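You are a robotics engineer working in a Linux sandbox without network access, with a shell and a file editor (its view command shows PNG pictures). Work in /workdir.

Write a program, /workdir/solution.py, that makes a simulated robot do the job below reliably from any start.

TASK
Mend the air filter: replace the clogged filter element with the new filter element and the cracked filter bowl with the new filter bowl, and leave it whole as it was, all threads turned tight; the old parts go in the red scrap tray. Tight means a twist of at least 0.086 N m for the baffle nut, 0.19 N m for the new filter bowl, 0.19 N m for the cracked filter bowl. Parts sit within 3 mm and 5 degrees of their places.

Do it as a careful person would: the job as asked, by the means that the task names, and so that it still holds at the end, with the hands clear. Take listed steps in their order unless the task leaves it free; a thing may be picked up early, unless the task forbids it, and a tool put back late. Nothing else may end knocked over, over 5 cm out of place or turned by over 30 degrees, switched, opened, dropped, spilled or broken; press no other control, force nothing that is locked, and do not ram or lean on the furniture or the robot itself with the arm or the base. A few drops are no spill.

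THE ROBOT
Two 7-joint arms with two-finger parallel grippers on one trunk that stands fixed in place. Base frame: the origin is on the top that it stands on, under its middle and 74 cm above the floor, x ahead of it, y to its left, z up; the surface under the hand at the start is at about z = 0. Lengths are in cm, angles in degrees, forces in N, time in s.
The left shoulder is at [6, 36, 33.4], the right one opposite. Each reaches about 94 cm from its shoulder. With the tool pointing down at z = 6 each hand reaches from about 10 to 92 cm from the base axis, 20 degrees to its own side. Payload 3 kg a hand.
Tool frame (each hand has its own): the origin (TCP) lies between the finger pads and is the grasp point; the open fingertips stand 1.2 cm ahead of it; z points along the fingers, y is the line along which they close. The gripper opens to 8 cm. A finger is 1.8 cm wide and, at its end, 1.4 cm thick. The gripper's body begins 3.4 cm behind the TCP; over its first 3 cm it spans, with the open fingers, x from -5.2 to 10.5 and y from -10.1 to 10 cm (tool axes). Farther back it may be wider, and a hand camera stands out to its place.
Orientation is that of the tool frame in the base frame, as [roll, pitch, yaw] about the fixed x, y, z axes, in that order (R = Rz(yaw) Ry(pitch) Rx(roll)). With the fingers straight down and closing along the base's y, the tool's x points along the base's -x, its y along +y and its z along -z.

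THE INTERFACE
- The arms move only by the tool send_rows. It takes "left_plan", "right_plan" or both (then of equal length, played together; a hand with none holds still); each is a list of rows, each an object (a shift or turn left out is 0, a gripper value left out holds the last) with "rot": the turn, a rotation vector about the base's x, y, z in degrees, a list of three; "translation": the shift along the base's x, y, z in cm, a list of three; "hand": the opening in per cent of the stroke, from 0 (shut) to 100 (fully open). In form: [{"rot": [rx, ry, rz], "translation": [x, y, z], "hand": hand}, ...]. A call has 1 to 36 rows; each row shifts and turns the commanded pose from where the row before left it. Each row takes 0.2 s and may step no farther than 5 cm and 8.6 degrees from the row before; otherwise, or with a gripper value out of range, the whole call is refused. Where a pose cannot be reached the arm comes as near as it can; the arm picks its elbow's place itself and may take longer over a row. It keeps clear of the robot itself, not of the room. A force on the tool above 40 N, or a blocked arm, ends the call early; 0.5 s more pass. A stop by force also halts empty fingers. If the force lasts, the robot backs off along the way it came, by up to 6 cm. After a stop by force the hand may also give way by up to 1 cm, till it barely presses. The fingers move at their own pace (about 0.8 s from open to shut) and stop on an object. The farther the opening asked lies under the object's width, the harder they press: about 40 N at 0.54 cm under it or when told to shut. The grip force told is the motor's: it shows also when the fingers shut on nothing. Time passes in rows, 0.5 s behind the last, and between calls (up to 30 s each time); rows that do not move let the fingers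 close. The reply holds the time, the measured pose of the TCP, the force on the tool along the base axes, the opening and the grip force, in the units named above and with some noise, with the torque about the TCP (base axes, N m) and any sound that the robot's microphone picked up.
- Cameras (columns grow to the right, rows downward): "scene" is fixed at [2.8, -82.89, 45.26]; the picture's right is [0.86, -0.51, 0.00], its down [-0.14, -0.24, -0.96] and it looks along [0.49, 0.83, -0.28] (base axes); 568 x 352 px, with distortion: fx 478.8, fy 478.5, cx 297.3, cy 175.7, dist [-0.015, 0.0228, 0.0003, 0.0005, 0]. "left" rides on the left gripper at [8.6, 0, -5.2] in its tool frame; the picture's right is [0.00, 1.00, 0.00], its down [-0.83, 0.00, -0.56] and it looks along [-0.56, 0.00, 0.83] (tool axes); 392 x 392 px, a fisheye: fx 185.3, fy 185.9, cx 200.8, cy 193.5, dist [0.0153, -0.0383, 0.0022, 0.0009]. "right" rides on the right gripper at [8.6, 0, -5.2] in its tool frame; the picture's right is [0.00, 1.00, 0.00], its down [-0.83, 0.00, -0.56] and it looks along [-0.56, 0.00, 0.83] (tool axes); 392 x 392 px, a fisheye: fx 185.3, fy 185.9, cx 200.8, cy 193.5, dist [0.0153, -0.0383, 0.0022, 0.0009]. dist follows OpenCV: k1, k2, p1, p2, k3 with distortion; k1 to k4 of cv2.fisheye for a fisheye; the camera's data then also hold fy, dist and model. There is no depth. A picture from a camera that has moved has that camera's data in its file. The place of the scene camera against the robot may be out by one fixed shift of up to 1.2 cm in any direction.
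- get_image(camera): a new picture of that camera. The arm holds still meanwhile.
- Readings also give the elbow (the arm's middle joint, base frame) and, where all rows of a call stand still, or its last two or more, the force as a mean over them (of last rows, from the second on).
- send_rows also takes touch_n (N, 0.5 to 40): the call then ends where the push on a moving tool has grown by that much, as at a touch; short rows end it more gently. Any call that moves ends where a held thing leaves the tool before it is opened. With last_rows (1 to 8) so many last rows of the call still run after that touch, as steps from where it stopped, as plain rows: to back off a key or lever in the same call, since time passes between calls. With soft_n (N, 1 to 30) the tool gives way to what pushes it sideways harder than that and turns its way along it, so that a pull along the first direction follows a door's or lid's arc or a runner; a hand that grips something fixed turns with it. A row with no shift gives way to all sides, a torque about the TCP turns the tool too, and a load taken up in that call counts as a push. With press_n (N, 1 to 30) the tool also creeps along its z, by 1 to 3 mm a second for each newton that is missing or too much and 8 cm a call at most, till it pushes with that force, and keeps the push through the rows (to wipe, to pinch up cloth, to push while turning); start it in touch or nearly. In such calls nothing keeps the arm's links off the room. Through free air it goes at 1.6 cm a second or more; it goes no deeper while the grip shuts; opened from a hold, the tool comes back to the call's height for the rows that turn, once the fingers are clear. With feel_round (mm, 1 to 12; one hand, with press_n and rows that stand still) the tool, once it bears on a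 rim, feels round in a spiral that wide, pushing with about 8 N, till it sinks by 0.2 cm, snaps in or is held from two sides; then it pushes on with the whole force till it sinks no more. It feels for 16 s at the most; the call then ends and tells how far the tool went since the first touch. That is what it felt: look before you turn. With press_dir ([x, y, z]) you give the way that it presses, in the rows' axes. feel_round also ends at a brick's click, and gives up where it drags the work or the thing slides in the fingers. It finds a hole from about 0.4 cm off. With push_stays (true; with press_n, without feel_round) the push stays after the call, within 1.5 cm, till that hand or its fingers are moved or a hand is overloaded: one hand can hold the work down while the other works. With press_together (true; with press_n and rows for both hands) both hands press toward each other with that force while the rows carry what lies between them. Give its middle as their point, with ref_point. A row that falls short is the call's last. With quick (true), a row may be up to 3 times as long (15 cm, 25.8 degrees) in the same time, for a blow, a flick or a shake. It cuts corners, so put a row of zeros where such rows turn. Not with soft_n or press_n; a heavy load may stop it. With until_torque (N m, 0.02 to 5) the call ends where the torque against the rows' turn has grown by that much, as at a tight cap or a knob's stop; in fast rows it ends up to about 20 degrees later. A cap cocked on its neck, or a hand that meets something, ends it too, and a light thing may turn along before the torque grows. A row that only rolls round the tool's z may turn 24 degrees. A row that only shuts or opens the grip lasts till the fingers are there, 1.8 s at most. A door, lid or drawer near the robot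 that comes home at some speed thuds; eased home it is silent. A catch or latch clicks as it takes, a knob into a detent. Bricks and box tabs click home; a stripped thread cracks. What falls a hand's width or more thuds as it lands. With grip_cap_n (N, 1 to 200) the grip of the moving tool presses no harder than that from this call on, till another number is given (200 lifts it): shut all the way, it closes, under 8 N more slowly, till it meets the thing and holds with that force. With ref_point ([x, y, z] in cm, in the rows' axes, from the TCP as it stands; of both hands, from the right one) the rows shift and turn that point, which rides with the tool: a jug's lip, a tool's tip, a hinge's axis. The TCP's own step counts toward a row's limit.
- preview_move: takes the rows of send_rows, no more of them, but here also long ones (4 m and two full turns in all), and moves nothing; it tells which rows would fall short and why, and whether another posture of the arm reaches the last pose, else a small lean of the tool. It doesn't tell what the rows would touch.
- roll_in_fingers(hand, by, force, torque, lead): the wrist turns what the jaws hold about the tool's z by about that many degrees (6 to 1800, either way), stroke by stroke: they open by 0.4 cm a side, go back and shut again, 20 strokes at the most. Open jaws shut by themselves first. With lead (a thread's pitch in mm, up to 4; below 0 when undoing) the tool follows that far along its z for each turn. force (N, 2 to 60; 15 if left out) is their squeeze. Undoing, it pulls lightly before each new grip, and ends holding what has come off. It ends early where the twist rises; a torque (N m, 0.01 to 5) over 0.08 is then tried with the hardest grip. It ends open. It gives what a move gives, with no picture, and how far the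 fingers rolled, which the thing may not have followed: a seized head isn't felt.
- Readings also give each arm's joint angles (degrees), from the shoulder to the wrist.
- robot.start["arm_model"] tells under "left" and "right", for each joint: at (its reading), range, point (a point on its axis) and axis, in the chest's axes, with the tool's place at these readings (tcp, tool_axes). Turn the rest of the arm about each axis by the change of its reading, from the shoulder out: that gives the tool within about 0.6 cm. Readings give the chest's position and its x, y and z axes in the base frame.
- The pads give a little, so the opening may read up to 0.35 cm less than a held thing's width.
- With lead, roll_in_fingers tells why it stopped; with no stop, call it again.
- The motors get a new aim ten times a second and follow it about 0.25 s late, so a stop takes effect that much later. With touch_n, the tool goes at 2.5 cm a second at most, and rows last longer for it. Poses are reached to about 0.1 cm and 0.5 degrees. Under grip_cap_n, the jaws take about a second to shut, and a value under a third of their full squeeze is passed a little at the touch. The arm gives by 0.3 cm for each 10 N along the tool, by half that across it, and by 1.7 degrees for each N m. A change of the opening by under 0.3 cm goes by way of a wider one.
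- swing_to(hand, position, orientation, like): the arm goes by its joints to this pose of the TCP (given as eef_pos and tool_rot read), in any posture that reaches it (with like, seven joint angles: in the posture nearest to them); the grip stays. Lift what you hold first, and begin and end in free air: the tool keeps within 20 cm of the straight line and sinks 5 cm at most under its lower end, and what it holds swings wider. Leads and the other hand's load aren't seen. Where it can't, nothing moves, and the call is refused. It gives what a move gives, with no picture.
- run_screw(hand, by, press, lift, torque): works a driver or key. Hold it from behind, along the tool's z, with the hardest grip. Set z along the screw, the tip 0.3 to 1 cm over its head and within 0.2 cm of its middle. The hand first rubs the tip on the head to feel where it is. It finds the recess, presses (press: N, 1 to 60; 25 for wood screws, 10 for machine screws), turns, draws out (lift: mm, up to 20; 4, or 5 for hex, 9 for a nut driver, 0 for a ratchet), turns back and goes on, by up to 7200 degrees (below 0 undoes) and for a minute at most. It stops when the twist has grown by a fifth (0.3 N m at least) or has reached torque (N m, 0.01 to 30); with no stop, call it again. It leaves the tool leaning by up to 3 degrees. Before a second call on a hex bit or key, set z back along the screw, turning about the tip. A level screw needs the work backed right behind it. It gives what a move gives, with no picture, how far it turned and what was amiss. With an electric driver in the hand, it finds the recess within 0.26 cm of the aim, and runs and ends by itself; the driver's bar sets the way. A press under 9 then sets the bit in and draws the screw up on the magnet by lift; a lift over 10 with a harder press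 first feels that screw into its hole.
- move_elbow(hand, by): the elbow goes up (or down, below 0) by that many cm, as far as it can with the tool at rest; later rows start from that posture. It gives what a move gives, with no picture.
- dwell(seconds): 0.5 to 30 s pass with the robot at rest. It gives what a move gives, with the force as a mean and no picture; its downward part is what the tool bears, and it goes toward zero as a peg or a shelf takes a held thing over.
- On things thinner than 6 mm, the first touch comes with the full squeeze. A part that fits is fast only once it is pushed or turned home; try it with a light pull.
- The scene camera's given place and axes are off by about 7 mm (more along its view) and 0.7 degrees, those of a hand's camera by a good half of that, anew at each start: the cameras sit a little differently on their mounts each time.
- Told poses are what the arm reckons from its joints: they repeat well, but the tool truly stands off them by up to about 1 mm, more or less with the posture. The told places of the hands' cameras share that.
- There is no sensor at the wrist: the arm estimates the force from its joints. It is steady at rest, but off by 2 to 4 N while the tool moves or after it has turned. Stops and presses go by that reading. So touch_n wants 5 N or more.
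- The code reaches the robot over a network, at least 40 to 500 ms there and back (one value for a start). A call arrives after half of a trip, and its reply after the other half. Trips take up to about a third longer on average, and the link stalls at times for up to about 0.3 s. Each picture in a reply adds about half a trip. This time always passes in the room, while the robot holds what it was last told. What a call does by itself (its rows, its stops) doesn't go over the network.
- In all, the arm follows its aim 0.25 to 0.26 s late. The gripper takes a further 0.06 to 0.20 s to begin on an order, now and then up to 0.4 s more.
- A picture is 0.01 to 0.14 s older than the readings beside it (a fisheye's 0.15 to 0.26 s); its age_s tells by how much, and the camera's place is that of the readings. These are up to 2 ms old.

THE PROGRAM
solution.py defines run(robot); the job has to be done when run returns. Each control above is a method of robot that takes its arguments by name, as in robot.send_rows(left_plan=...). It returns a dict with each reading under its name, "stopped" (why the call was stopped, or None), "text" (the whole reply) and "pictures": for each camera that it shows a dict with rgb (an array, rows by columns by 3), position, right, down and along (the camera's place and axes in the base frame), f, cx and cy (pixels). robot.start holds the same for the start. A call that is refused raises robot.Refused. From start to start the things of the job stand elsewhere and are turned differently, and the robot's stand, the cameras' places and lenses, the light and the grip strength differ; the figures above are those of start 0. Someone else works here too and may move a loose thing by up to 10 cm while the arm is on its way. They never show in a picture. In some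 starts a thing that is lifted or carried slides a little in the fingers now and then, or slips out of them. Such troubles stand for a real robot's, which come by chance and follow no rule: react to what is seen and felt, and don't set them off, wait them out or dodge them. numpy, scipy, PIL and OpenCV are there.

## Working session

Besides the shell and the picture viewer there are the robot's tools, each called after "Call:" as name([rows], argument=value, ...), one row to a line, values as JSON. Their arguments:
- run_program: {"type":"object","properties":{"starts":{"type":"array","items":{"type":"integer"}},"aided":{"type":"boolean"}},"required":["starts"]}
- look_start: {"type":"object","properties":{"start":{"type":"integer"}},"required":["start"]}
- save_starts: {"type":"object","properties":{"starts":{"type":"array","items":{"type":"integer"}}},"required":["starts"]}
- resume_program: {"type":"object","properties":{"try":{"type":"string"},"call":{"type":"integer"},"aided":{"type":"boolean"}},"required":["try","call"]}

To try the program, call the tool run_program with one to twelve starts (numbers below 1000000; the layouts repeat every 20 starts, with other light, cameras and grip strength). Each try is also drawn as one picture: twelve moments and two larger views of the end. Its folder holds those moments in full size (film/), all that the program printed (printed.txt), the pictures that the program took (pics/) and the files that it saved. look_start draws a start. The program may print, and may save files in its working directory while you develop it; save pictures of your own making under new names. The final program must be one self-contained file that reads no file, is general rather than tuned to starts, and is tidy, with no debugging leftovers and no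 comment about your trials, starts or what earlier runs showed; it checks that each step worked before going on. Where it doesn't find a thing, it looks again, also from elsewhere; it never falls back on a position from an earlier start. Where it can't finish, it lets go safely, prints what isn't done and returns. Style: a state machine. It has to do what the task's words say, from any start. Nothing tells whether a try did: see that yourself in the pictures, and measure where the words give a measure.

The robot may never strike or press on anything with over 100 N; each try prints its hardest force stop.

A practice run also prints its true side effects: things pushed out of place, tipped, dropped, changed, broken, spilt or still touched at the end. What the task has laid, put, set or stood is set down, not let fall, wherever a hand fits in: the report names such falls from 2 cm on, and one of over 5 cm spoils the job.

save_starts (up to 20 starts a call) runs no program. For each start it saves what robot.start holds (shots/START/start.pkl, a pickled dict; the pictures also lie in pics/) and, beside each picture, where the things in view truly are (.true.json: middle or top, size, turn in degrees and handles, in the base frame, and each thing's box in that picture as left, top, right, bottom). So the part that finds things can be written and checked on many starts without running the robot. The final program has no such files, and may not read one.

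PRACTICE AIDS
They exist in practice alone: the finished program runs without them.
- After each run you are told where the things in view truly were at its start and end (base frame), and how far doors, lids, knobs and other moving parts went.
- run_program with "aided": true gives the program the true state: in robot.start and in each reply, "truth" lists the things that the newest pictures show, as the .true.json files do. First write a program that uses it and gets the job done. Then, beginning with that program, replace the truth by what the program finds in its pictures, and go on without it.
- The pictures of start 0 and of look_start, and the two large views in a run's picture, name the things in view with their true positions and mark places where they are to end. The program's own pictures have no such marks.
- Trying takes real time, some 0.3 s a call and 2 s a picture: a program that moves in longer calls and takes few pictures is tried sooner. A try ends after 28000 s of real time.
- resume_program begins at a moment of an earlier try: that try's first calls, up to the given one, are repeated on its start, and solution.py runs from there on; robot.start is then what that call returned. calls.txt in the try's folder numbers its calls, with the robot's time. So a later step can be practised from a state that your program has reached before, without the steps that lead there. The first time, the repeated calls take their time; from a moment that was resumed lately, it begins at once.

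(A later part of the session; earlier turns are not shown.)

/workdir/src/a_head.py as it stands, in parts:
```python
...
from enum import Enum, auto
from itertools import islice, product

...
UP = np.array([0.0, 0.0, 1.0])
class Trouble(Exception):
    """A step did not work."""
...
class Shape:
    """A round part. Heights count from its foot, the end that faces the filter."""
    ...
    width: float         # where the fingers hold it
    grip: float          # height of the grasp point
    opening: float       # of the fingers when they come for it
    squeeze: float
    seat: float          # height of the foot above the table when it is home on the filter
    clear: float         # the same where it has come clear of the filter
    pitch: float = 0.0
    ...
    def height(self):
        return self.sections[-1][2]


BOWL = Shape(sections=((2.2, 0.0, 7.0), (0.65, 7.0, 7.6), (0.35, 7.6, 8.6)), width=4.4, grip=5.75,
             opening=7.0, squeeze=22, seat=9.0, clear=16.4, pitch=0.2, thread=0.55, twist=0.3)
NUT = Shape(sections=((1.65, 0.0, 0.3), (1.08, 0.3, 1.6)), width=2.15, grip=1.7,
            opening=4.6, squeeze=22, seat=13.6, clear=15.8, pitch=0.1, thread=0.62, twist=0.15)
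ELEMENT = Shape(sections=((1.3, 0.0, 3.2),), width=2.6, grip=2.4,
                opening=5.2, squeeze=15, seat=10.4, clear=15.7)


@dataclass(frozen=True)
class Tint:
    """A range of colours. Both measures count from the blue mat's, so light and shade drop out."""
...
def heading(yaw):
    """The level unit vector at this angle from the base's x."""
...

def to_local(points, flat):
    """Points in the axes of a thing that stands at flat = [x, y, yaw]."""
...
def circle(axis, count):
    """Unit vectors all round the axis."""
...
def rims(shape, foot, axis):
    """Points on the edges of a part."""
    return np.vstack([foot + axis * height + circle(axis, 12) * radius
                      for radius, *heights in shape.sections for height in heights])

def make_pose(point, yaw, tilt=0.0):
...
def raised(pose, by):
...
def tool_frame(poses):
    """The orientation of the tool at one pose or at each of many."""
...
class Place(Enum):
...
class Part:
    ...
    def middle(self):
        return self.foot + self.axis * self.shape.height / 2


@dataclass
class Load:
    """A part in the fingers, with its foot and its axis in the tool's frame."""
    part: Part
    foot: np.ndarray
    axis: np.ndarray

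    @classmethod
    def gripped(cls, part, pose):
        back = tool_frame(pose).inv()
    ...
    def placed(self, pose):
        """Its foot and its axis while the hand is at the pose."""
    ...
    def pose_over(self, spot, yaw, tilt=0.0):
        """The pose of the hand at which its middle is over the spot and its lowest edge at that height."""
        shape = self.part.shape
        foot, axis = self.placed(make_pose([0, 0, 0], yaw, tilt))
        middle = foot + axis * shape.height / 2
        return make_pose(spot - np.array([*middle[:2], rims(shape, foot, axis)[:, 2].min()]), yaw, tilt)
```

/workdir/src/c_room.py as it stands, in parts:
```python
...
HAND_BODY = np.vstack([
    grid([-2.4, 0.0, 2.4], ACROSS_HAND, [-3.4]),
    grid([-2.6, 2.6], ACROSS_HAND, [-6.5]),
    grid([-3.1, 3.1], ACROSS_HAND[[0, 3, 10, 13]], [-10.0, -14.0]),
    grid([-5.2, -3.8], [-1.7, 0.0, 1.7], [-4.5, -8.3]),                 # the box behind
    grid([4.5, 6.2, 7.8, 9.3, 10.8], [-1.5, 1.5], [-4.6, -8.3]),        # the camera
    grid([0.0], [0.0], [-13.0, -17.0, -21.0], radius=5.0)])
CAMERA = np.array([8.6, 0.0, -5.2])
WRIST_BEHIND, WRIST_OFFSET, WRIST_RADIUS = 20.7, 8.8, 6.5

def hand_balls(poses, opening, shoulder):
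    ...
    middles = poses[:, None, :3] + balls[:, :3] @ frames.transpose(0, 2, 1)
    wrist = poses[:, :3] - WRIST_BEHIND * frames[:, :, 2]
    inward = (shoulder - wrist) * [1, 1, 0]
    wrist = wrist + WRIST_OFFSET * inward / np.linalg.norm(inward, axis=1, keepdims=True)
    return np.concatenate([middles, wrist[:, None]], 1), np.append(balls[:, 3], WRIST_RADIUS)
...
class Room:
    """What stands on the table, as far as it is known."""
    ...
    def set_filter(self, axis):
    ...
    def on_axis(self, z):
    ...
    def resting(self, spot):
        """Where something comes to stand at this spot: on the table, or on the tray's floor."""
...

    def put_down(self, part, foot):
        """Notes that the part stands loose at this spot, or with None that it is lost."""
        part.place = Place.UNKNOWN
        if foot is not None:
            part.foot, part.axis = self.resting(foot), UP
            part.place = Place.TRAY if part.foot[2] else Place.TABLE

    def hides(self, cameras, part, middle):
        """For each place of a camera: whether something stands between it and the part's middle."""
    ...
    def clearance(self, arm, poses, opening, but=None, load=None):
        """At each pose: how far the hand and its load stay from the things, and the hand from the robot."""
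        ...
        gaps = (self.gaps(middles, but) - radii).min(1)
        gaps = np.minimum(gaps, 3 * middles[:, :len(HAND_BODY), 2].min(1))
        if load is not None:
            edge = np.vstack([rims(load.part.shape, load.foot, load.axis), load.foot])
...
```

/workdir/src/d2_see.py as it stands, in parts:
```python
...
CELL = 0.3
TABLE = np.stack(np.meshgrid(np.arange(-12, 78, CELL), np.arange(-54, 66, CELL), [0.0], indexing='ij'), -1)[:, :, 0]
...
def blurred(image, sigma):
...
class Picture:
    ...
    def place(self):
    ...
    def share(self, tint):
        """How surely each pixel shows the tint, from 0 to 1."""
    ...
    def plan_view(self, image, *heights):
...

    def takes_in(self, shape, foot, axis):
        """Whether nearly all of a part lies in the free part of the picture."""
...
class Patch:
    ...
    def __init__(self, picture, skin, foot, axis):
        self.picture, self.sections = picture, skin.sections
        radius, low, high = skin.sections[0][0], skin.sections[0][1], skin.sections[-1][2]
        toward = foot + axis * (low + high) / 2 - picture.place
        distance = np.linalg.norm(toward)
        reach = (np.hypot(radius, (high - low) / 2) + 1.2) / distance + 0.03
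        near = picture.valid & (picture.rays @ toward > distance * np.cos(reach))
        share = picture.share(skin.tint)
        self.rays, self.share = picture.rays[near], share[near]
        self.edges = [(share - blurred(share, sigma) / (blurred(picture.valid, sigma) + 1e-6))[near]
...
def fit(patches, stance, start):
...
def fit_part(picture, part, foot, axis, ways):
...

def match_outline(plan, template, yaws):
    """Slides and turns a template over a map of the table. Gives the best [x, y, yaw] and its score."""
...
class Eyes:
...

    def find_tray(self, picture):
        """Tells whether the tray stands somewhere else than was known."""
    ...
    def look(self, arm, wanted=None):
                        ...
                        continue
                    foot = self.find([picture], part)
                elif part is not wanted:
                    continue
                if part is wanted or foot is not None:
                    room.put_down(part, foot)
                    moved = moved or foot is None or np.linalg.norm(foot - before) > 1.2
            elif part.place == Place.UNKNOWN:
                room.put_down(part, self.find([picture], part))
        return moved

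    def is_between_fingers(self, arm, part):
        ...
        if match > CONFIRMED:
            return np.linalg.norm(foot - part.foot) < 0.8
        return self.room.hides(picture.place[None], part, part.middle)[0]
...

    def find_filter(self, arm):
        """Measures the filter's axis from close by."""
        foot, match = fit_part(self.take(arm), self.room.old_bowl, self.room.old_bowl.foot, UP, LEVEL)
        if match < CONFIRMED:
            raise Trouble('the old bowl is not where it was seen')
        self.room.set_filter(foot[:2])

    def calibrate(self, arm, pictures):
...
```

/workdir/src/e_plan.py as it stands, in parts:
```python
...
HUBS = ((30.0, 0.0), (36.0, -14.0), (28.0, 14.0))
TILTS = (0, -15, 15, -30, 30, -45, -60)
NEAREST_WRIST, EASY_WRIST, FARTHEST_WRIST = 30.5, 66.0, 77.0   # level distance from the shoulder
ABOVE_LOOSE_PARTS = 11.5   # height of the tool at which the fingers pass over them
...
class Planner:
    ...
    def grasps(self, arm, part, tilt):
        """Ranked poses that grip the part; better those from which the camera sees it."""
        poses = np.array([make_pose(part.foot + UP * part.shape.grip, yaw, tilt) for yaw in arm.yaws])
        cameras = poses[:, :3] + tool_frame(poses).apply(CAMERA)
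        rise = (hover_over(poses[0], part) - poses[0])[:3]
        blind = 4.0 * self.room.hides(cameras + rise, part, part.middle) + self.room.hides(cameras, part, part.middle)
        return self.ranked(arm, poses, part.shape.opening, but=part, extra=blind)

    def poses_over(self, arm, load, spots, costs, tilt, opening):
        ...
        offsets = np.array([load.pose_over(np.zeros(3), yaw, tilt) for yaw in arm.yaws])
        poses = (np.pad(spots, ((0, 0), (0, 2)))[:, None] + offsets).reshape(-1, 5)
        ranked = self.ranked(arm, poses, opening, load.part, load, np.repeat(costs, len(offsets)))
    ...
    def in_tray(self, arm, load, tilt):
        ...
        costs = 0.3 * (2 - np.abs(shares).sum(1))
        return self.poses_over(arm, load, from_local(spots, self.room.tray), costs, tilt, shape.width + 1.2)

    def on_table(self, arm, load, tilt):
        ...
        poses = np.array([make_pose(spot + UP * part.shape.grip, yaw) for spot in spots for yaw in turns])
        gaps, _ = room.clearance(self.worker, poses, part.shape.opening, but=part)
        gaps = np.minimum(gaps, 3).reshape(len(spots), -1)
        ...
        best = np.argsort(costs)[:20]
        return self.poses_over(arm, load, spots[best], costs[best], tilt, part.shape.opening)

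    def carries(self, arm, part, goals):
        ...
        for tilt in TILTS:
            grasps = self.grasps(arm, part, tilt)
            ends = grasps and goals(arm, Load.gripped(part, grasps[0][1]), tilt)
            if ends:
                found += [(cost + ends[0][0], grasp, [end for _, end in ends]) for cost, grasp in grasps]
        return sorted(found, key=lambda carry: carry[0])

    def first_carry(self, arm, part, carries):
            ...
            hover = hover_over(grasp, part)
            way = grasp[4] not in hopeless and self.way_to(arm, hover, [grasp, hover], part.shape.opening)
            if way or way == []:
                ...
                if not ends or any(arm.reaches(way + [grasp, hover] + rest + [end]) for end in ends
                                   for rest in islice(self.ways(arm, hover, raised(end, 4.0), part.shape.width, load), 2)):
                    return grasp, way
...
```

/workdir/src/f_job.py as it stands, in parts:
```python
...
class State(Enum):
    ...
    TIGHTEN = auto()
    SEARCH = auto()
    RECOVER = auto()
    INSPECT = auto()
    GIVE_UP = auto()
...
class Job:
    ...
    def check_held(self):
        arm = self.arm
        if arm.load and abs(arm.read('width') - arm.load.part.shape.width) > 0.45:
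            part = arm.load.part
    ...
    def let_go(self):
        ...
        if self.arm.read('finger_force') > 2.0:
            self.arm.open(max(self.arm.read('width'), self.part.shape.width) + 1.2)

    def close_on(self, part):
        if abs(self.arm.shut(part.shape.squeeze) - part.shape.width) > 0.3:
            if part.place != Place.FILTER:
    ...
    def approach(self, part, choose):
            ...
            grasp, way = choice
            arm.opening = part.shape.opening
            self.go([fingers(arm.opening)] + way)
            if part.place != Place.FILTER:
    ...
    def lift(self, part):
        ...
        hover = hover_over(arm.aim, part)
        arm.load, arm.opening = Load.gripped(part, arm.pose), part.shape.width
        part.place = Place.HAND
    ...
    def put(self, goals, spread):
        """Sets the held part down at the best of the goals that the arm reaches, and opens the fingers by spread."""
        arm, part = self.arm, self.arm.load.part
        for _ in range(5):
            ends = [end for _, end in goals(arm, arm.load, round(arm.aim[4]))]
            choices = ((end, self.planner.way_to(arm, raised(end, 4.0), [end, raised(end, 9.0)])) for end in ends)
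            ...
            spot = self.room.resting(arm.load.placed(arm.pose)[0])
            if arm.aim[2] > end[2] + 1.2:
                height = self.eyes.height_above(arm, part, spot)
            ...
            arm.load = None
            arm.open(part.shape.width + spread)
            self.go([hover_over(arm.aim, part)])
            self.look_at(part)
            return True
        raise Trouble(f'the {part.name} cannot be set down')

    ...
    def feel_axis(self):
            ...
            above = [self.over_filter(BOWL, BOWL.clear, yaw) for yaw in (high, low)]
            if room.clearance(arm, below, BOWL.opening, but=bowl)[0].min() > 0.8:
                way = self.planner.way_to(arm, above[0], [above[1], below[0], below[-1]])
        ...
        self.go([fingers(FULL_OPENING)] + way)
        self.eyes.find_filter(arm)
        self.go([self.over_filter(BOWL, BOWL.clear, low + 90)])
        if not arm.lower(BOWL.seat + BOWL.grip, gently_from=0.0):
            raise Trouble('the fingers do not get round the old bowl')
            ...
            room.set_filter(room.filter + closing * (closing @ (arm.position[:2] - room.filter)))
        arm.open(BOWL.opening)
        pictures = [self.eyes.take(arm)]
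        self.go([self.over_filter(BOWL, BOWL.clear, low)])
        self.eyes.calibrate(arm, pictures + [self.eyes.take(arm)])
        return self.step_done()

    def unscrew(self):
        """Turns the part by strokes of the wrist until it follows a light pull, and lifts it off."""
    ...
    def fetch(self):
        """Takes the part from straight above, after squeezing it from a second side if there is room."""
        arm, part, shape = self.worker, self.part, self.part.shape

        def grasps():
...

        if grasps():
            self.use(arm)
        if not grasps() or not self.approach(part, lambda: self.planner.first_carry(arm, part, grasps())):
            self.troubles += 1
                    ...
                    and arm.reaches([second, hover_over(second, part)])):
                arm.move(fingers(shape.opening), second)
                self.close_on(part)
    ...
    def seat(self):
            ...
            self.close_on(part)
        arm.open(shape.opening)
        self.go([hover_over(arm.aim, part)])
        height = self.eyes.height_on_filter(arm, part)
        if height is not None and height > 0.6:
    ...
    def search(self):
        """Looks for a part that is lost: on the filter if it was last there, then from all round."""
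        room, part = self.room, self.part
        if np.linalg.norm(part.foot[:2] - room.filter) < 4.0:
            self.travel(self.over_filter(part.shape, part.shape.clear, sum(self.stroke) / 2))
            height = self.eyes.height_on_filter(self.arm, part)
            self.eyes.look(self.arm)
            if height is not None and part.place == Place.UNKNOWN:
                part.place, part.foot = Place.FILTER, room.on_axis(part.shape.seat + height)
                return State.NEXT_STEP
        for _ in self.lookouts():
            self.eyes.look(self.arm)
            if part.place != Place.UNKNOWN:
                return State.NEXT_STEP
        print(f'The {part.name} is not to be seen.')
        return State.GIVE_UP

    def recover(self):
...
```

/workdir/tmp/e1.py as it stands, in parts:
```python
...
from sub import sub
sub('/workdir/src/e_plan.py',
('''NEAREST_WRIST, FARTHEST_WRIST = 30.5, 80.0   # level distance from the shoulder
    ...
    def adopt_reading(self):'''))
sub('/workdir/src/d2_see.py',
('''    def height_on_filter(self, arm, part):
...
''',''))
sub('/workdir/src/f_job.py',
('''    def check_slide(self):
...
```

View /workdir/tmp/a.png

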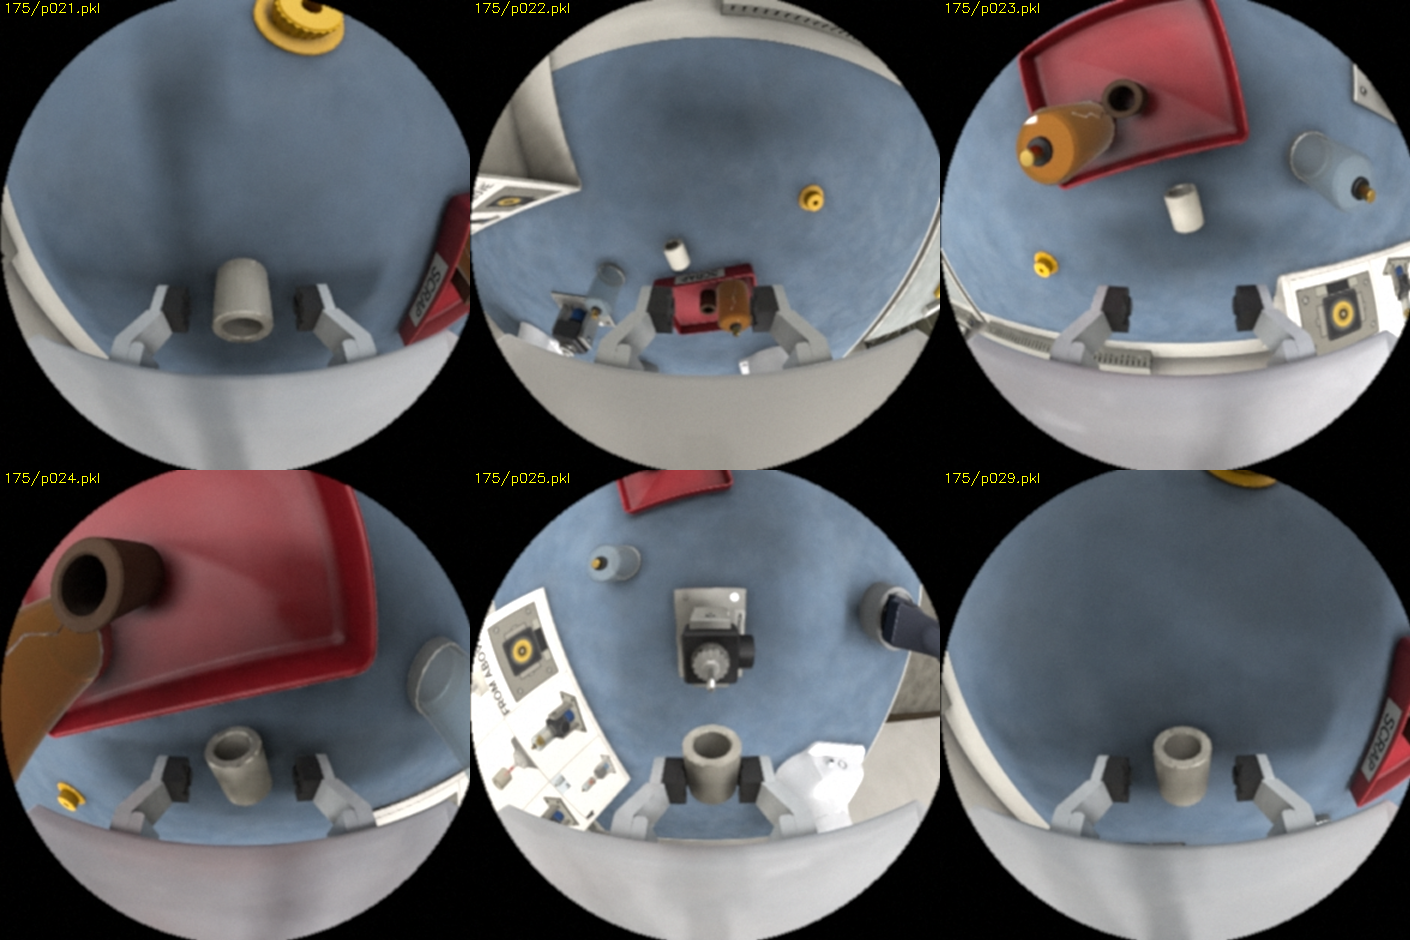

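```bash
cd /workdir && cat > tmp/e2.py <<'EOF'
import sys; sys.path.insert(0,'/workdir/tmp')
from sub import sub
sub('/workdir/src/a_head.py',
('''    grip: float          # height of the grasp point
    opening: float       # of the fingers when they come for it
''','''    grip: float          # height of the grasp point
    fallen_grip: float   # the same when it has fallen over
    leans: tuple         # of its axis, at which it can come to rest
    turn_up: float       # by how much it is turned when it has fallen over, to drop upright from there
'''),
('''        return self.sections[-1][2]

''','''        return self.sections[-1][2]

    def posed(self, spot, axis):
        """Where its foot is while its middle is over the spot and its lowest edge at that height."""
        lowest = min(height * axis[2] - radius * np.hypot(*axis[:2])
                     for radius, *heights in self.sections for height in heights)
        return spot - np.array([*axis[:2] * self.height / 2, lowest])

'''),
('''BOWL = Shape(sections=((2.2, 0.0, 7.0), (0.65, 7.0, 7.6), (0.35, 7.6, 8.6)), width=4.4, grip=5.75,
             opening=7.0, squeeze=22, seat=9.0, clear=16.4, pitch=0.2, thread=0.55, twist=0.3)
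NUT = Shape(sections=((1.65, 0.0, 0.3), (1.08, 0.3, 1.6)), width=2.15, grip=1.7,
            opening=4.6, squeeze=22, seat=13.6, clear=15.8, pitch=0.1, thread=0.62, twist=0.15)
ELEMENT = Shape(sections=((1.3, 0.0, 3.2),), width=2.6, grip=2.4,
                opening=5.2, squeeze=15, seat=10.4, clear=15.7)
''','''BOWL = Shape(sections=((2.2, 0.0, 7.0), (0.65, 7.0, 7.6), (0.35, 7.6, 8.6)),
             width=4.4, grip=5.75, fallen_grip=5.5, leans=(0, 90), turn_up=85,
             squeeze=22, seat=9.0, clear=16.4, pitch=0.2, thread=0.55, twist=0.3)
NUT = Shape(sections=((1.65, 0.0, 0.3), (1.08, 0.3, 1.6)),
            width=2.15, grip=1.7, fallen_grip=0.3, leans=(0, 114, 180), turn_up=70,
            squeeze=22, seat=13.6, clear=15.8, pitch=0.1, thread=0.62, twist=0.15)
ELEMENT = Shape(sections=((1.3, 0.0, 3.2),),
                width=2.6, grip=2.4, fallen_grip=1.6, leans=(0, 90), turn_up=70,
                squeeze=15, seat=10.4, clear=15.7)
'''),
('''def to_local(points, flat):''','''def leaning(lean, yaw):
    """The unit vector that leans by this much from the vertical toward that heading."""
    return UP * np.cos(np.radians(lean)) + heading(yaw) * np.sin(np.radians(lean))


def to_local(points, flat):'''),
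('''    """Points on the edges of a part."""
    return np.vstack([foot + axis * height + circle(axis, 12) * radius
                      for radius, *heights in shape.sections for height in heights])''',
'''    """Points on the edges of a part, and half way between them."""
    around = circle(axis, 12)
    return np.vstack([foot + axis * height + around * radius
                      for radius, low, high in shape.sections for height in (low, (low + high) / 2, high)])'''),
('''        return self.foot + self.axis * self.shape.height / 2
''','''        return self.foot + self.axis * self.shape.height / 2

    @property
    def width(self):
        """Where the fingers hold it as it lies."""
        return self.shape.width if self.upright else 2 * self.shape.radius

    @property
    def opening(self):
        """Of the fingers when they come for it."""
        return self.width + 2.6
'''),
('''        shape = self.part.shape
        foot, axis = self.placed(make_pose([0, 0, 0], yaw, tilt))
        middle = foot + axis * shape.height / 2
        return make_pose(spot - np.array([*middle[:2], rims(shape, foot, axis)[:, 2].min()]), yaw, tilt)
''','''        foot, axis = self.placed(make_pose([0, 0, 0], yaw, tilt))
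        return make_pose(self.part.shape.posed(spot, axis) - foot, yaw, tilt)

    def righting_tilts(self, tilt):
        """The tilts of the hand that turn a fallen part toward upright, from the tilt that it was gripped at."""
        shape = self.part.shape
        tilts = np.array([tilt, tilt - shape.turn_up, tilt + shape.turn_up])
        rises = tool_frame(np.column_stack([0 * tilts, tilts]) @ np.eye(5)[3:]).apply(self.axis)[:, 2]
        if len(shape.sections) == 1:   # a plain tube stands on either end
            rises = np.abs(rises)
        return tilts[rises > rises[0] + 0.5]
'''))
sub('/workdir/src/c_room.py',
('''    wrist = poses[:, :3] - WRIST_BEHIND * frames[:, :, 2]
    inward = (shoulder - wrist) * [1, 1, 0]
''','''    along = frames[:, :, 2]
    wrist = poses[:, :3] - WRIST_BEHIND * along
    inward = np.cross(along, np.cross((shoulder - wrist) * [1, 1, 0], along))
'''),
('''    def put_down(self, part, foot):
        """Notes that the part stands loose at this spot, or with None that it is lost."""
        part.place = Place.UNKNOWN
        if foot is not None:
            part.foot, part.axis = self.resting(foot), UP
            part.place = Place.TRAY if part.foot[2] else Place.TABLE
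''','''    def put_down(self, part, foot, axis=UP):
        """Notes that the part rests loose with its foot here, or with None that it is lost."""
        part.place = Place.UNKNOWN
        if foot is not None:
            spot = self.resting(foot + axis * part.shape.height / 2)
            part.foot, part.axis = part.shape.posed(spot, axis), axis
            part.place = Place.TRAY if spot[2] else Place.TABLE
'''),
('''        gaps = np.minimum(gaps, 3 * middles[:, :len(HAND_BODY), 2].min(1))
''','''        gaps = np.minimum(gaps, 3 * np.delete(middles[..., 2] - radii, FINGER_BALLS, 1).min(1))
'''),
('''CAMERA = np.array([8.6, 0.0, -5.2])
''','''FINGER_BALLS = slice(len(HAND_BODY), -1)
CAMERA = np.array([8.6, 0.0, -5.2])
'''))
sub('/workdir/src/d2_see.py',
('''    def takes_in(self, shape, foot, axis):''','''    def blobs(self, skin, *heights):
        """The places on the table over which a spot of the skin's size and tint shows, the plainest first."""
        plan, size = self.plan_view(self.share(skin.tint), *heights), skin.sections[0][0] / CELL
        blobs = blurred(plan, 0.5 * size) - blurred(plan, 1.5 * size)
        peaks = (blobs > 0.2) & (blobs == cv2.dilate(blobs, np.ones((9, 9))))
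        return TABLE[peaks][np.argsort(-blobs[peaks])]

    def takes_in(self, shape, foot, axis):'''),
('''        radius, low, high = skin.sections[0]
        for picture in pictures:
            plan = picture.plan_view(picture.share(skin.tint), z + low + 0.1, z + high - 0.1)
            blobs = blurred(plan, 0.5 * radius / CELL) - blurred(plan, 1.5 * radius / CELL)
            peaks = (blobs > 0.2) & (blobs == cv2.dilate(blobs, np.ones((9, 9))))
            spots = TABLE[peaks][np.argsort(-blobs[peaks])] + UP * z
''','''        _, low, high = skin.sections[0]
        for picture in pictures:
            spots = picture.blobs(skin, z + low + 0.1, z + high - 0.1) + UP * z
'''),
('''    def find_tray(self, picture):''','''    def find_lost(self, pictures, part):
        """Looks for the part in each way that it can rest. Gives the foot and axis that suit all pictures, or None."""
        shape, skin, found = part.shape, part.skins[0], [(CONVINCING, None)]
        anchor = np.mean(skin.sections[0][1:])
        for lean in shape.leans:
            yaws = np.arange(0, 360, 30) if lean % 180 else [0]
            height = shape.posed(np.zeros(3), leaning(lean, 0))[2] + leaning(lean, 0)[2] * anchor
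            spots = (spot for spot in pictures[-1].blobs(skin, height)
                     if not self.room.hides(pictures[-1].place[None], part, spot + UP * height)[0])
            for spot in islice(spots, 3):
                point = self.room.resting(spot) + UP * height
                match, foot, axis = fit_resting(pictures, part, point, anchor, lean, yaws)
                if all(self.shows(picture, part, foot, axis) for picture in pictures):
                    found.append((match, (foot, axis)))
        return max(found, key=lambda entry: entry[0])[1]

    def find_tray(self, picture):'''),
('''def match_outline(plan, template, yaws):''','''def fit_resting(pictures, part, point, anchor, lean, yaws):
    """Slides and turns a leaning part, whose axis is at the point at the height anchor: match, foot and axis."""
    def stance(numbers, _=None):
        axis = leaning(lean, 15 * sum(numbers[2:]))
        return point + numbers[:2] @ LEVEL - axis * anchor, axis

    def patches(start):
        return [Patch(picture, skin, *stance(start)) for picture in pictures for skin in part.skins]

    starts = [np.array([0, 0, yaw / 15])[:2 + (len(yaws) > 1)] for yaw in yaws]
    starts.sort(key=lambda start: -sum(patch.match(*stance(start)) for patch in patches(start)))
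    numbers, match = max((fit(patches(start), stance, start) for start in starts[:3]), key=lambda result: result[1])
    return match, *stance(numbers)


def match_outline(plan, template, yaws):'''),
('''                    foot = self.find([picture], part)
                elif part is not wanted:
                    continue
                if part is wanted or foot is not None:
                    room.put_down(part, foot)
                    moved = moved or foot is None or np.linalg.norm(foot - before) > 1.2
            elif part.place == Place.UNKNOWN:
                room.put_down(part, self.find([picture], part))
''','''                    foot = self.find([picture], part) if part.upright else None
                elif part is not wanted:
                    continue
                if part is wanted or foot is not None:
                    room.put_down(part, foot, part.axis)
                    moved = moved or foot is None or np.linalg.norm(foot - before) > 1.2
'''),
('''            return np.linalg.norm(foot - part.foot) < 0.8''','''            return np.linalg.norm(foot - part.foot) < 1.0'''),
('''    def find_filter(self, arm):
        """Measures the filter's axis from close by."""
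        foot, match = fit_part(self.take(arm), self.room.old_bowl, self.room.old_bowl.foot, UP, LEVEL)
        if match < CONFIRMED:
            raise Trouble('the old bowl is not where it was seen')
        self.room.set_filter(foot[:2])
''','''    def find_filter(self, pictures):
        """Measures the filter's axis in close pictures from opposite sides, whose errors cancel."""
        bowl = self.room.old_bowl
        feet, matches = zip(*(fit_part(picture, bowl, bowl.foot, UP, LEVEL) for picture in pictures))
        if min(matches) < CONFIRMED:
            raise Trouble('the old bowl is not where it was seen')
        self.room.set_filter(np.mean(feet, 0)[:2])
'''))
sub('/workdir/src/e_plan.py',
('''TILTS = (0, -15, 15, -30, 30, -45, -60)
''','''TILTS = (0, -15, 15, 25, -30, -45, -55)
LOWEST_GRASP = 1.7   # at which the fingertips stay off the surface
'''),
('''        poses = np.array([make_pose(part.foot + UP * part.shape.grip, yaw, tilt) for yaw in arm.yaws])
''','''        point, yaws = part.foot + part.axis * (part.shape.grip if part.upright else part.shape.fallen_grip), arm.yaws
        point[2] = max(point[2], self.room.resting(point)[2] + LOWEST_GRASP)
        if abs(part.axis[2]) < 0.9:
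            yaws = np.degrees(np.arctan2(part.axis[1], part.axis[0])) + np.arange(-360, 361, 180)
            yaws = yaws[np.abs(yaws - arm.easy_yaw) < 150]
        poses = np.array([make_pose(point, yaw, tilt) for yaw in yaws])
'''),
('''        return self.ranked(arm, poses, part.shape.opening, but=part, extra=blind)
''','''        return self.ranked(arm, poses, part.opening, but=part, extra=blind)

    def viewpoints(self, arm, part):
        """Ranked poses from which the camera has a free view of the part; better the near ones."""
        poses = np.array([make_pose(part.middle - heading(yaw) * back + UP * up, yaw)
                          for yaw, back, up in product(arm.yaws, (-6, 0, 9, 18), (11, 18, 26))])
        cameras = poses[:, :3] + tool_frame(poses).apply(CAMERA)
        costs = np.linalg.norm(cameras - part.middle, axis=1) / 5 + 20 * self.room.hides(cameras, part, part.middle)
        return self.ranked(arm, poses, FULL_OPENING, extra=costs)
'''),
('''        poses = (np.pad(spots''','''        offsets[:, 2] = np.maximum(offsets[:, 2], LOWEST_GRASP)
        poses = (np.pad(spots'''),
('''costs, tilt, shape.width + 1.2)''','''costs, tilt, load.part.width + 1.2)'''),
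('''        gaps, _ = room.clearance(self.worker, poses, part.shape.opening, but=part)''','''        gaps, _ = room.clearance(self.worker, poses, part.opening, but=part)'''),
('''        return self.poses_over(arm, load, spots[best], costs[best], tilt, part.shape.opening)
''','''        tilts = {tilt: 0.0} if part.upright else {tilt: 30.0, **dict.fromkeys(load.righting_tilts(tilt), 0.0)}
        return sorted((end for tilt, extra in tilts.items()
                       for end in self.poses_over(arm, load, spots[best], costs[best] + extra, tilt, part.opening)),
                      key=lambda end: end[0])
'''),
('''            grasps = self.grasps(arm, part, tilt)
            ends = grasps and goals(arm, Load.gripped(part, grasps[0][1]), tilt)
            if ends:
                found += [(cost + ends[0][0], grasp, [end for _, end in ends]) for cost, grasp in grasps]
''','''            ends = None
            for cost, grasp in self.grasps(arm, part, tilt):
                if ends is None or abs(part.axis[2]) < 0.9:
                    ends = goals(arm, Load.gripped(part, grasp), tilt)
                if ends:
                    found.append((cost + ends[0][0], grasp, [end for _, end in ends]))
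'''),
('''[grasp, hover], part.shape.opening)''','''[grasp, hover], part.opening)'''),
('''raised(end, 4.0), part.shape.width, load)''','''raised(end, 4.0), part.width, load)'''))
sub('/workdir/src/f_job.py',
('''    SEARCH = auto()
''','''    SEARCH = auto()
    EXAMINE = auto()
'''),
('''arm.read('width') - arm.load.part.shape.width)''','''arm.read('width') - arm.load.part.width)'''),
('''max(self.arm.read('width'), self.part.shape.width)''','''max(self.arm.read('width'), self.part.width)'''),
('''self.arm.shut(part.shape.squeeze) - part.shape.width)''','''self.arm.shut(part.shape.squeeze) - part.width)'''),
('''            arm.opening = part.shape.opening
''','''            arm.opening = part.opening
'''),
('''Load.gripped(part, arm.pose), part.shape.width''','''Load.gripped(part, arm.pose), part.width'''),
('''            if arm.aim[2] > end[2] + 1.2:''','''            if part.upright and arm.aim[2] > end[2] + 1.2:'''),
('''            arm.open(part.shape.width + spread)
            self.go([hover_over(arm.aim, part)])
            self.look_at(part)
            return True
''','''            arm.open(width + spread)
            self.go([hover_over(arm.aim, part)])
            if upright:
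                self.look_at(part)
            else:
                part.place = Place.UNKNOWN
            return True
'''),
('''        arm, part = self.arm, self.arm.load.part
''','''        arm, part = self.arm, self.arm.load.part
        upright, width = part.upright, part.width
'''),
('''            if part.upright and arm.aim[2] > end''','''            if upright and arm.aim[2] > end'''),
('''below, BOWL.opening, but=bowl)''','''below, bowl.opening, but=bowl)'''),
('''        self.eyes.find_filter(arm)
        self.go([self.over_filter(BOWL, BOWL.clear, low + 90)])
''','''        pictures = [self.eyes.take(arm)]
        self.go([self.over_filter(BOWL, BOWL.clear, low)])
        pictures.append(self.eyes.take(arm))
        self.eyes.find_filter(pictures)
        self.go([self.over_filter(BOWL, BOWL.clear, low + 90)])
'''),
('''        arm.open(BOWL.opening)
        pictures = [self.eyes.take(arm)]
        self.go([self.over_filter(BOWL, BOWL.clear, low)])
''','''        arm.open(bowl.opening)
'''),
('''        if grasps():
            self.use(arm)
        if not grasps() or not self.approach(''','''        ready = part.upright and grasps()
        if ready:
            self.use(arm)
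        if not ready or not self.approach('''),
('''        """Takes the part from straight above, after squeezing it from a second side if there is room."""
        arm, part, shape = self.worker, self.part, self.part.shape
''','''        """Takes the part from straight above, after squeezing it from a second side if there is room."""
        arm, part = self.worker, self.part
'''),
('''                arm.move(fingers(shape.opening), second)''','''                arm.move(fingers(part.opening), second)'''),
('''        arm.open(shape.opening)
        self.go([hover_over(arm.aim, part)])
        height''','''        arm.open(part.opening)
        self.go([hover_over(arm.aim, part)])
        height'''),
('''        arm.open(shape.opening)
        self.go([self.over''','''        arm.open(part.opening)
        self.go([self.over'''),
('''        """Looks for a part that is lost: on the filter if it was last there, then from all round."""
        room, part = self.room, self.part
        if np.linalg.norm(part.foot[:2] - room.filter) < 4.0:
            self.travel(self.over_filter(part.shape, part.shape.clear, sum(self.stroke) / 2))
            height = self.eyes.height_on_filter(self.arm, part)
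            self.eyes.look(self.arm)
            if height is not None and part.place == Place.UNKNOWN:
                part.place, part.foot = Place.FILTER, room.on_axis(part.shape.seat + height)
                return State.NEXT_STEP
        for _ in self.lookouts():
            self.eyes.look(self.arm)
            if part.place != Place.UNKNOWN:
                return State.NEXT_STEP
        print(f'The {part.name} is not to be seen.')
        return State.GIVE_UP
''','''        """Looks for a part that is lost: from where the hand is, on the filter if it was last near, from all round."""
        arm, room, part = self.worker, self.room, self.part
        self.use(arm)
        near_filter = np.linalg.norm(part.foot[:2] - room.filter) < 4.0
        if near_filter:
            self.travel(self.over_filter(part.shape, part.shape.clear, sum(self.stroke) / 2))
        for _ in chain([None], self.lookouts()):
            stance = self.eyes.find_lost([self.eyes.take(arm)], part)
            if stance is not None:
                room.put_down(part, *stance)
                return State.EXAMINE
            height = self.eyes.height_on_filter(arm, part) if near_filter else None
            if height is not None:
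                part.place, part.foot, part.axis = Place.FILTER, room.on_axis(part.shape.seat + height), UP
                return State.NEXT_STEP
            near_filter = False
        print(f'The {part.name} is not to be seen.')
        return State.GIVE_UP

    def examine(self):
        """Looks from two sides at a part that has been found again, to see just how it rests."""
        arm, part, pictures = self.arm, self.part, {}
        for _, pose in self.planner.viewpoints(arm, part)[:80]:
            if len(pictures) < 2 and all(abs(pose[3] - yaw) >= 75 for yaw in pictures):
                way = self.planner.way_to(arm, pose, opening=FULL_OPENING)
                if way is not None:
                    arm.opening = FULL_OPENING
                    self.go([fingers(arm.opening)] + way)
                    pictures[pose[3]] = self.eyes.take(arm)
        stance = pictures and self.eyes.find_lost(list(pictures.values()), part)
        if not stance:
            part.place = Place.UNKNOWN
            raise Trouble(f'the {part.name} is not where it was seen')
        self.room.put_down(part, *stance)
        return State.NEXT_STEP
'''))
sub('/workdir/src/a_head.py',('from itertools import islice, product','from itertools import chain, islice, product'))
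EOF
python3 tmp/e2.py && grep -n "shape.opening\|BOWL.opening" src/*.py; cat > tmp/t1.py <<'EOF'
exec(open('/workdir/tmp/ev.py').read())
def room_of(d):
    r=Room(); s=d['state']; r.filter,r.tray,r.leaflet=s['filter'],s['tray'],s['leaflet']; r.far_edge=r.filter[0]+40
    for p in r.parts:
        pl,p.foot,p.axis=s['parts'][p.name]; p.place=Place[pl]
    return r
def trial(files,name,verbose=True):
    L=[load(f,pickle.load(open(f,'rb'))['state']['mount']['right']) for f in files]; d=L[-1][0]; r=room_of(d); e=Eyes(None,r); part=[p for p in r.parts if p.name==name][0]; part.place=Place.UNKNOWN
    import builtins; res=[]
    g=globals(); orig=g['fit_resting']
    def spy(*a):
        o=orig(*a); res.append((a[4],round(o[0],3),o[1]+o[2]*part.shape.height/2,round(np.degrees(np.arctan2(o[2][1],o[2][0]))))); return o
    g['fit_resting']=spy; t=time.time(); out=e.find_lost([l[1] for l in L],part); g['fit_resting']=orig
    T=[t for t in d['truth'] if t['name']==name]
    print([f[-18:-4] for f in files],'%.1fs'%(time.time()-t),'truth',T and (T[0]['centre'],T[0]['tilt']),'->',None if out is None else 'lean %.0f'%np.degrees(np.arccos(out[1][2])))
    if verbose:
        for x in res:
            if x[1]>0.5: print('     ',*x)
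if __name__=='__main__':
  R='runs/025_start175/p0%d.pkl'
  for fs in ([20],[22],[23],[22,23],[27],[28],[19,20],[32],[32,33]): trial([R%k for k in fs],'new filter element')
EOF
python3 tmp/t1.py
```

```text
['_start175/p020'] 0.5s truth ([52.0, -20.1, 1.6], 0) -> lean 0
      0 0.996 [ 52.1 -19.9   1.6] 0
      90 0.896 [ 52.1 -19.7   1.3] 91
['_start175/p022'] 0.7s truth ([42.6, -15.5, 1.3], 90) -> lean 90
      0 0.87 [  6.36 -28.03   1.6 ] 0
      0 0.745 [ 42.65 -15.65   1.6 ] 0
      90 0.89 [  6.97 -28.22   1.3 ] -63
      90 0.956 [ 42.27 -15.41   1.3 ] 14
['_start175/p023'] 1.0s truth ([42.6, -15.5, 1.3], 90) -> lean 90
      0 0.763 [ 42.56 -15.33   1.6 ] 0
      90 0.948 [ 42.61 -15.46   1.3 ] 14
      90 0.523 [ 36.91 -20.56   1.7 ] 106
      90 0.773 [48.84 15.86  1.3 ] 105
['_start175/p022', '_start175/p023'] 1.8s truth ([42.6, -15.5, 1.3], 90) -> lean 90
      0 0.749 [ 42.58 -15.32   1.6 ] 0
      90 0.901 [ 42.56 -15.45   1.3 ] 14
      90 0.55 [49.51 12.68  1.3 ] 94
['_start175/p027'] 0.9s truth ([52.2, -18.1, 1.3], 90) -> lean 90
      0 0.814 [ 52.25 -18.08   1.6 ] 0
      90 0.952 [ 52.28 -18.04   1.3 ] 91
      90 0.952 [ 52.28 -18.04   1.3 ] 91
['_start175/p028'] 0.6s truth ([52.2, -18.1, 1.3], 90) -> lean 90
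      0 0.832 [ 52.26 -18.04   1.6 ] 0
      90 0.958 [ 52.27 -17.99   1.3 ] 90
      90 0.958 [ 52.27 -17.99   1.3 ] 90
['_start175/p019', '_start175/p020'] 0.7s truth ([52.0, -20.1, 1.6], 0) -> lean 0
      0 0.931 [ 52.09 -19.97   1.6 ] 0
      90 0.811 [ 52.1  -19.72   1.3 ] 89
['_start175/p032'] 0.9s truth ([52.6, -18.1, 1.3], 90) -> lean 90
      0 0.847 [ 52.7  -17.95   1.6 ] 0
      0 0.846 [ 52.7  -17.95   1.6 ] 0
      90 0.957 [ 52.73 -17.87   1.3 ] 90
      90 0.957 [ 52.72 -17.87   1.3 ] 90
['_start175/p032', '_start175/p033'] 2.1s truth ([52.6, -18.1, 1.3], 90) -> lean 90
      0 0.775 [ 52.67 -18.33   1.6 ] 0
      0 0.764 [ 52.67 -18.33   1.6 ] 0
      90 0.605 [ 68.08 -22.03   1.3 ] 88
      90 0.923 [ 52.61 -18.01   1.3 ] 90
      90 0.911 [ 52.61 -18.01   1.3 ] 90
```

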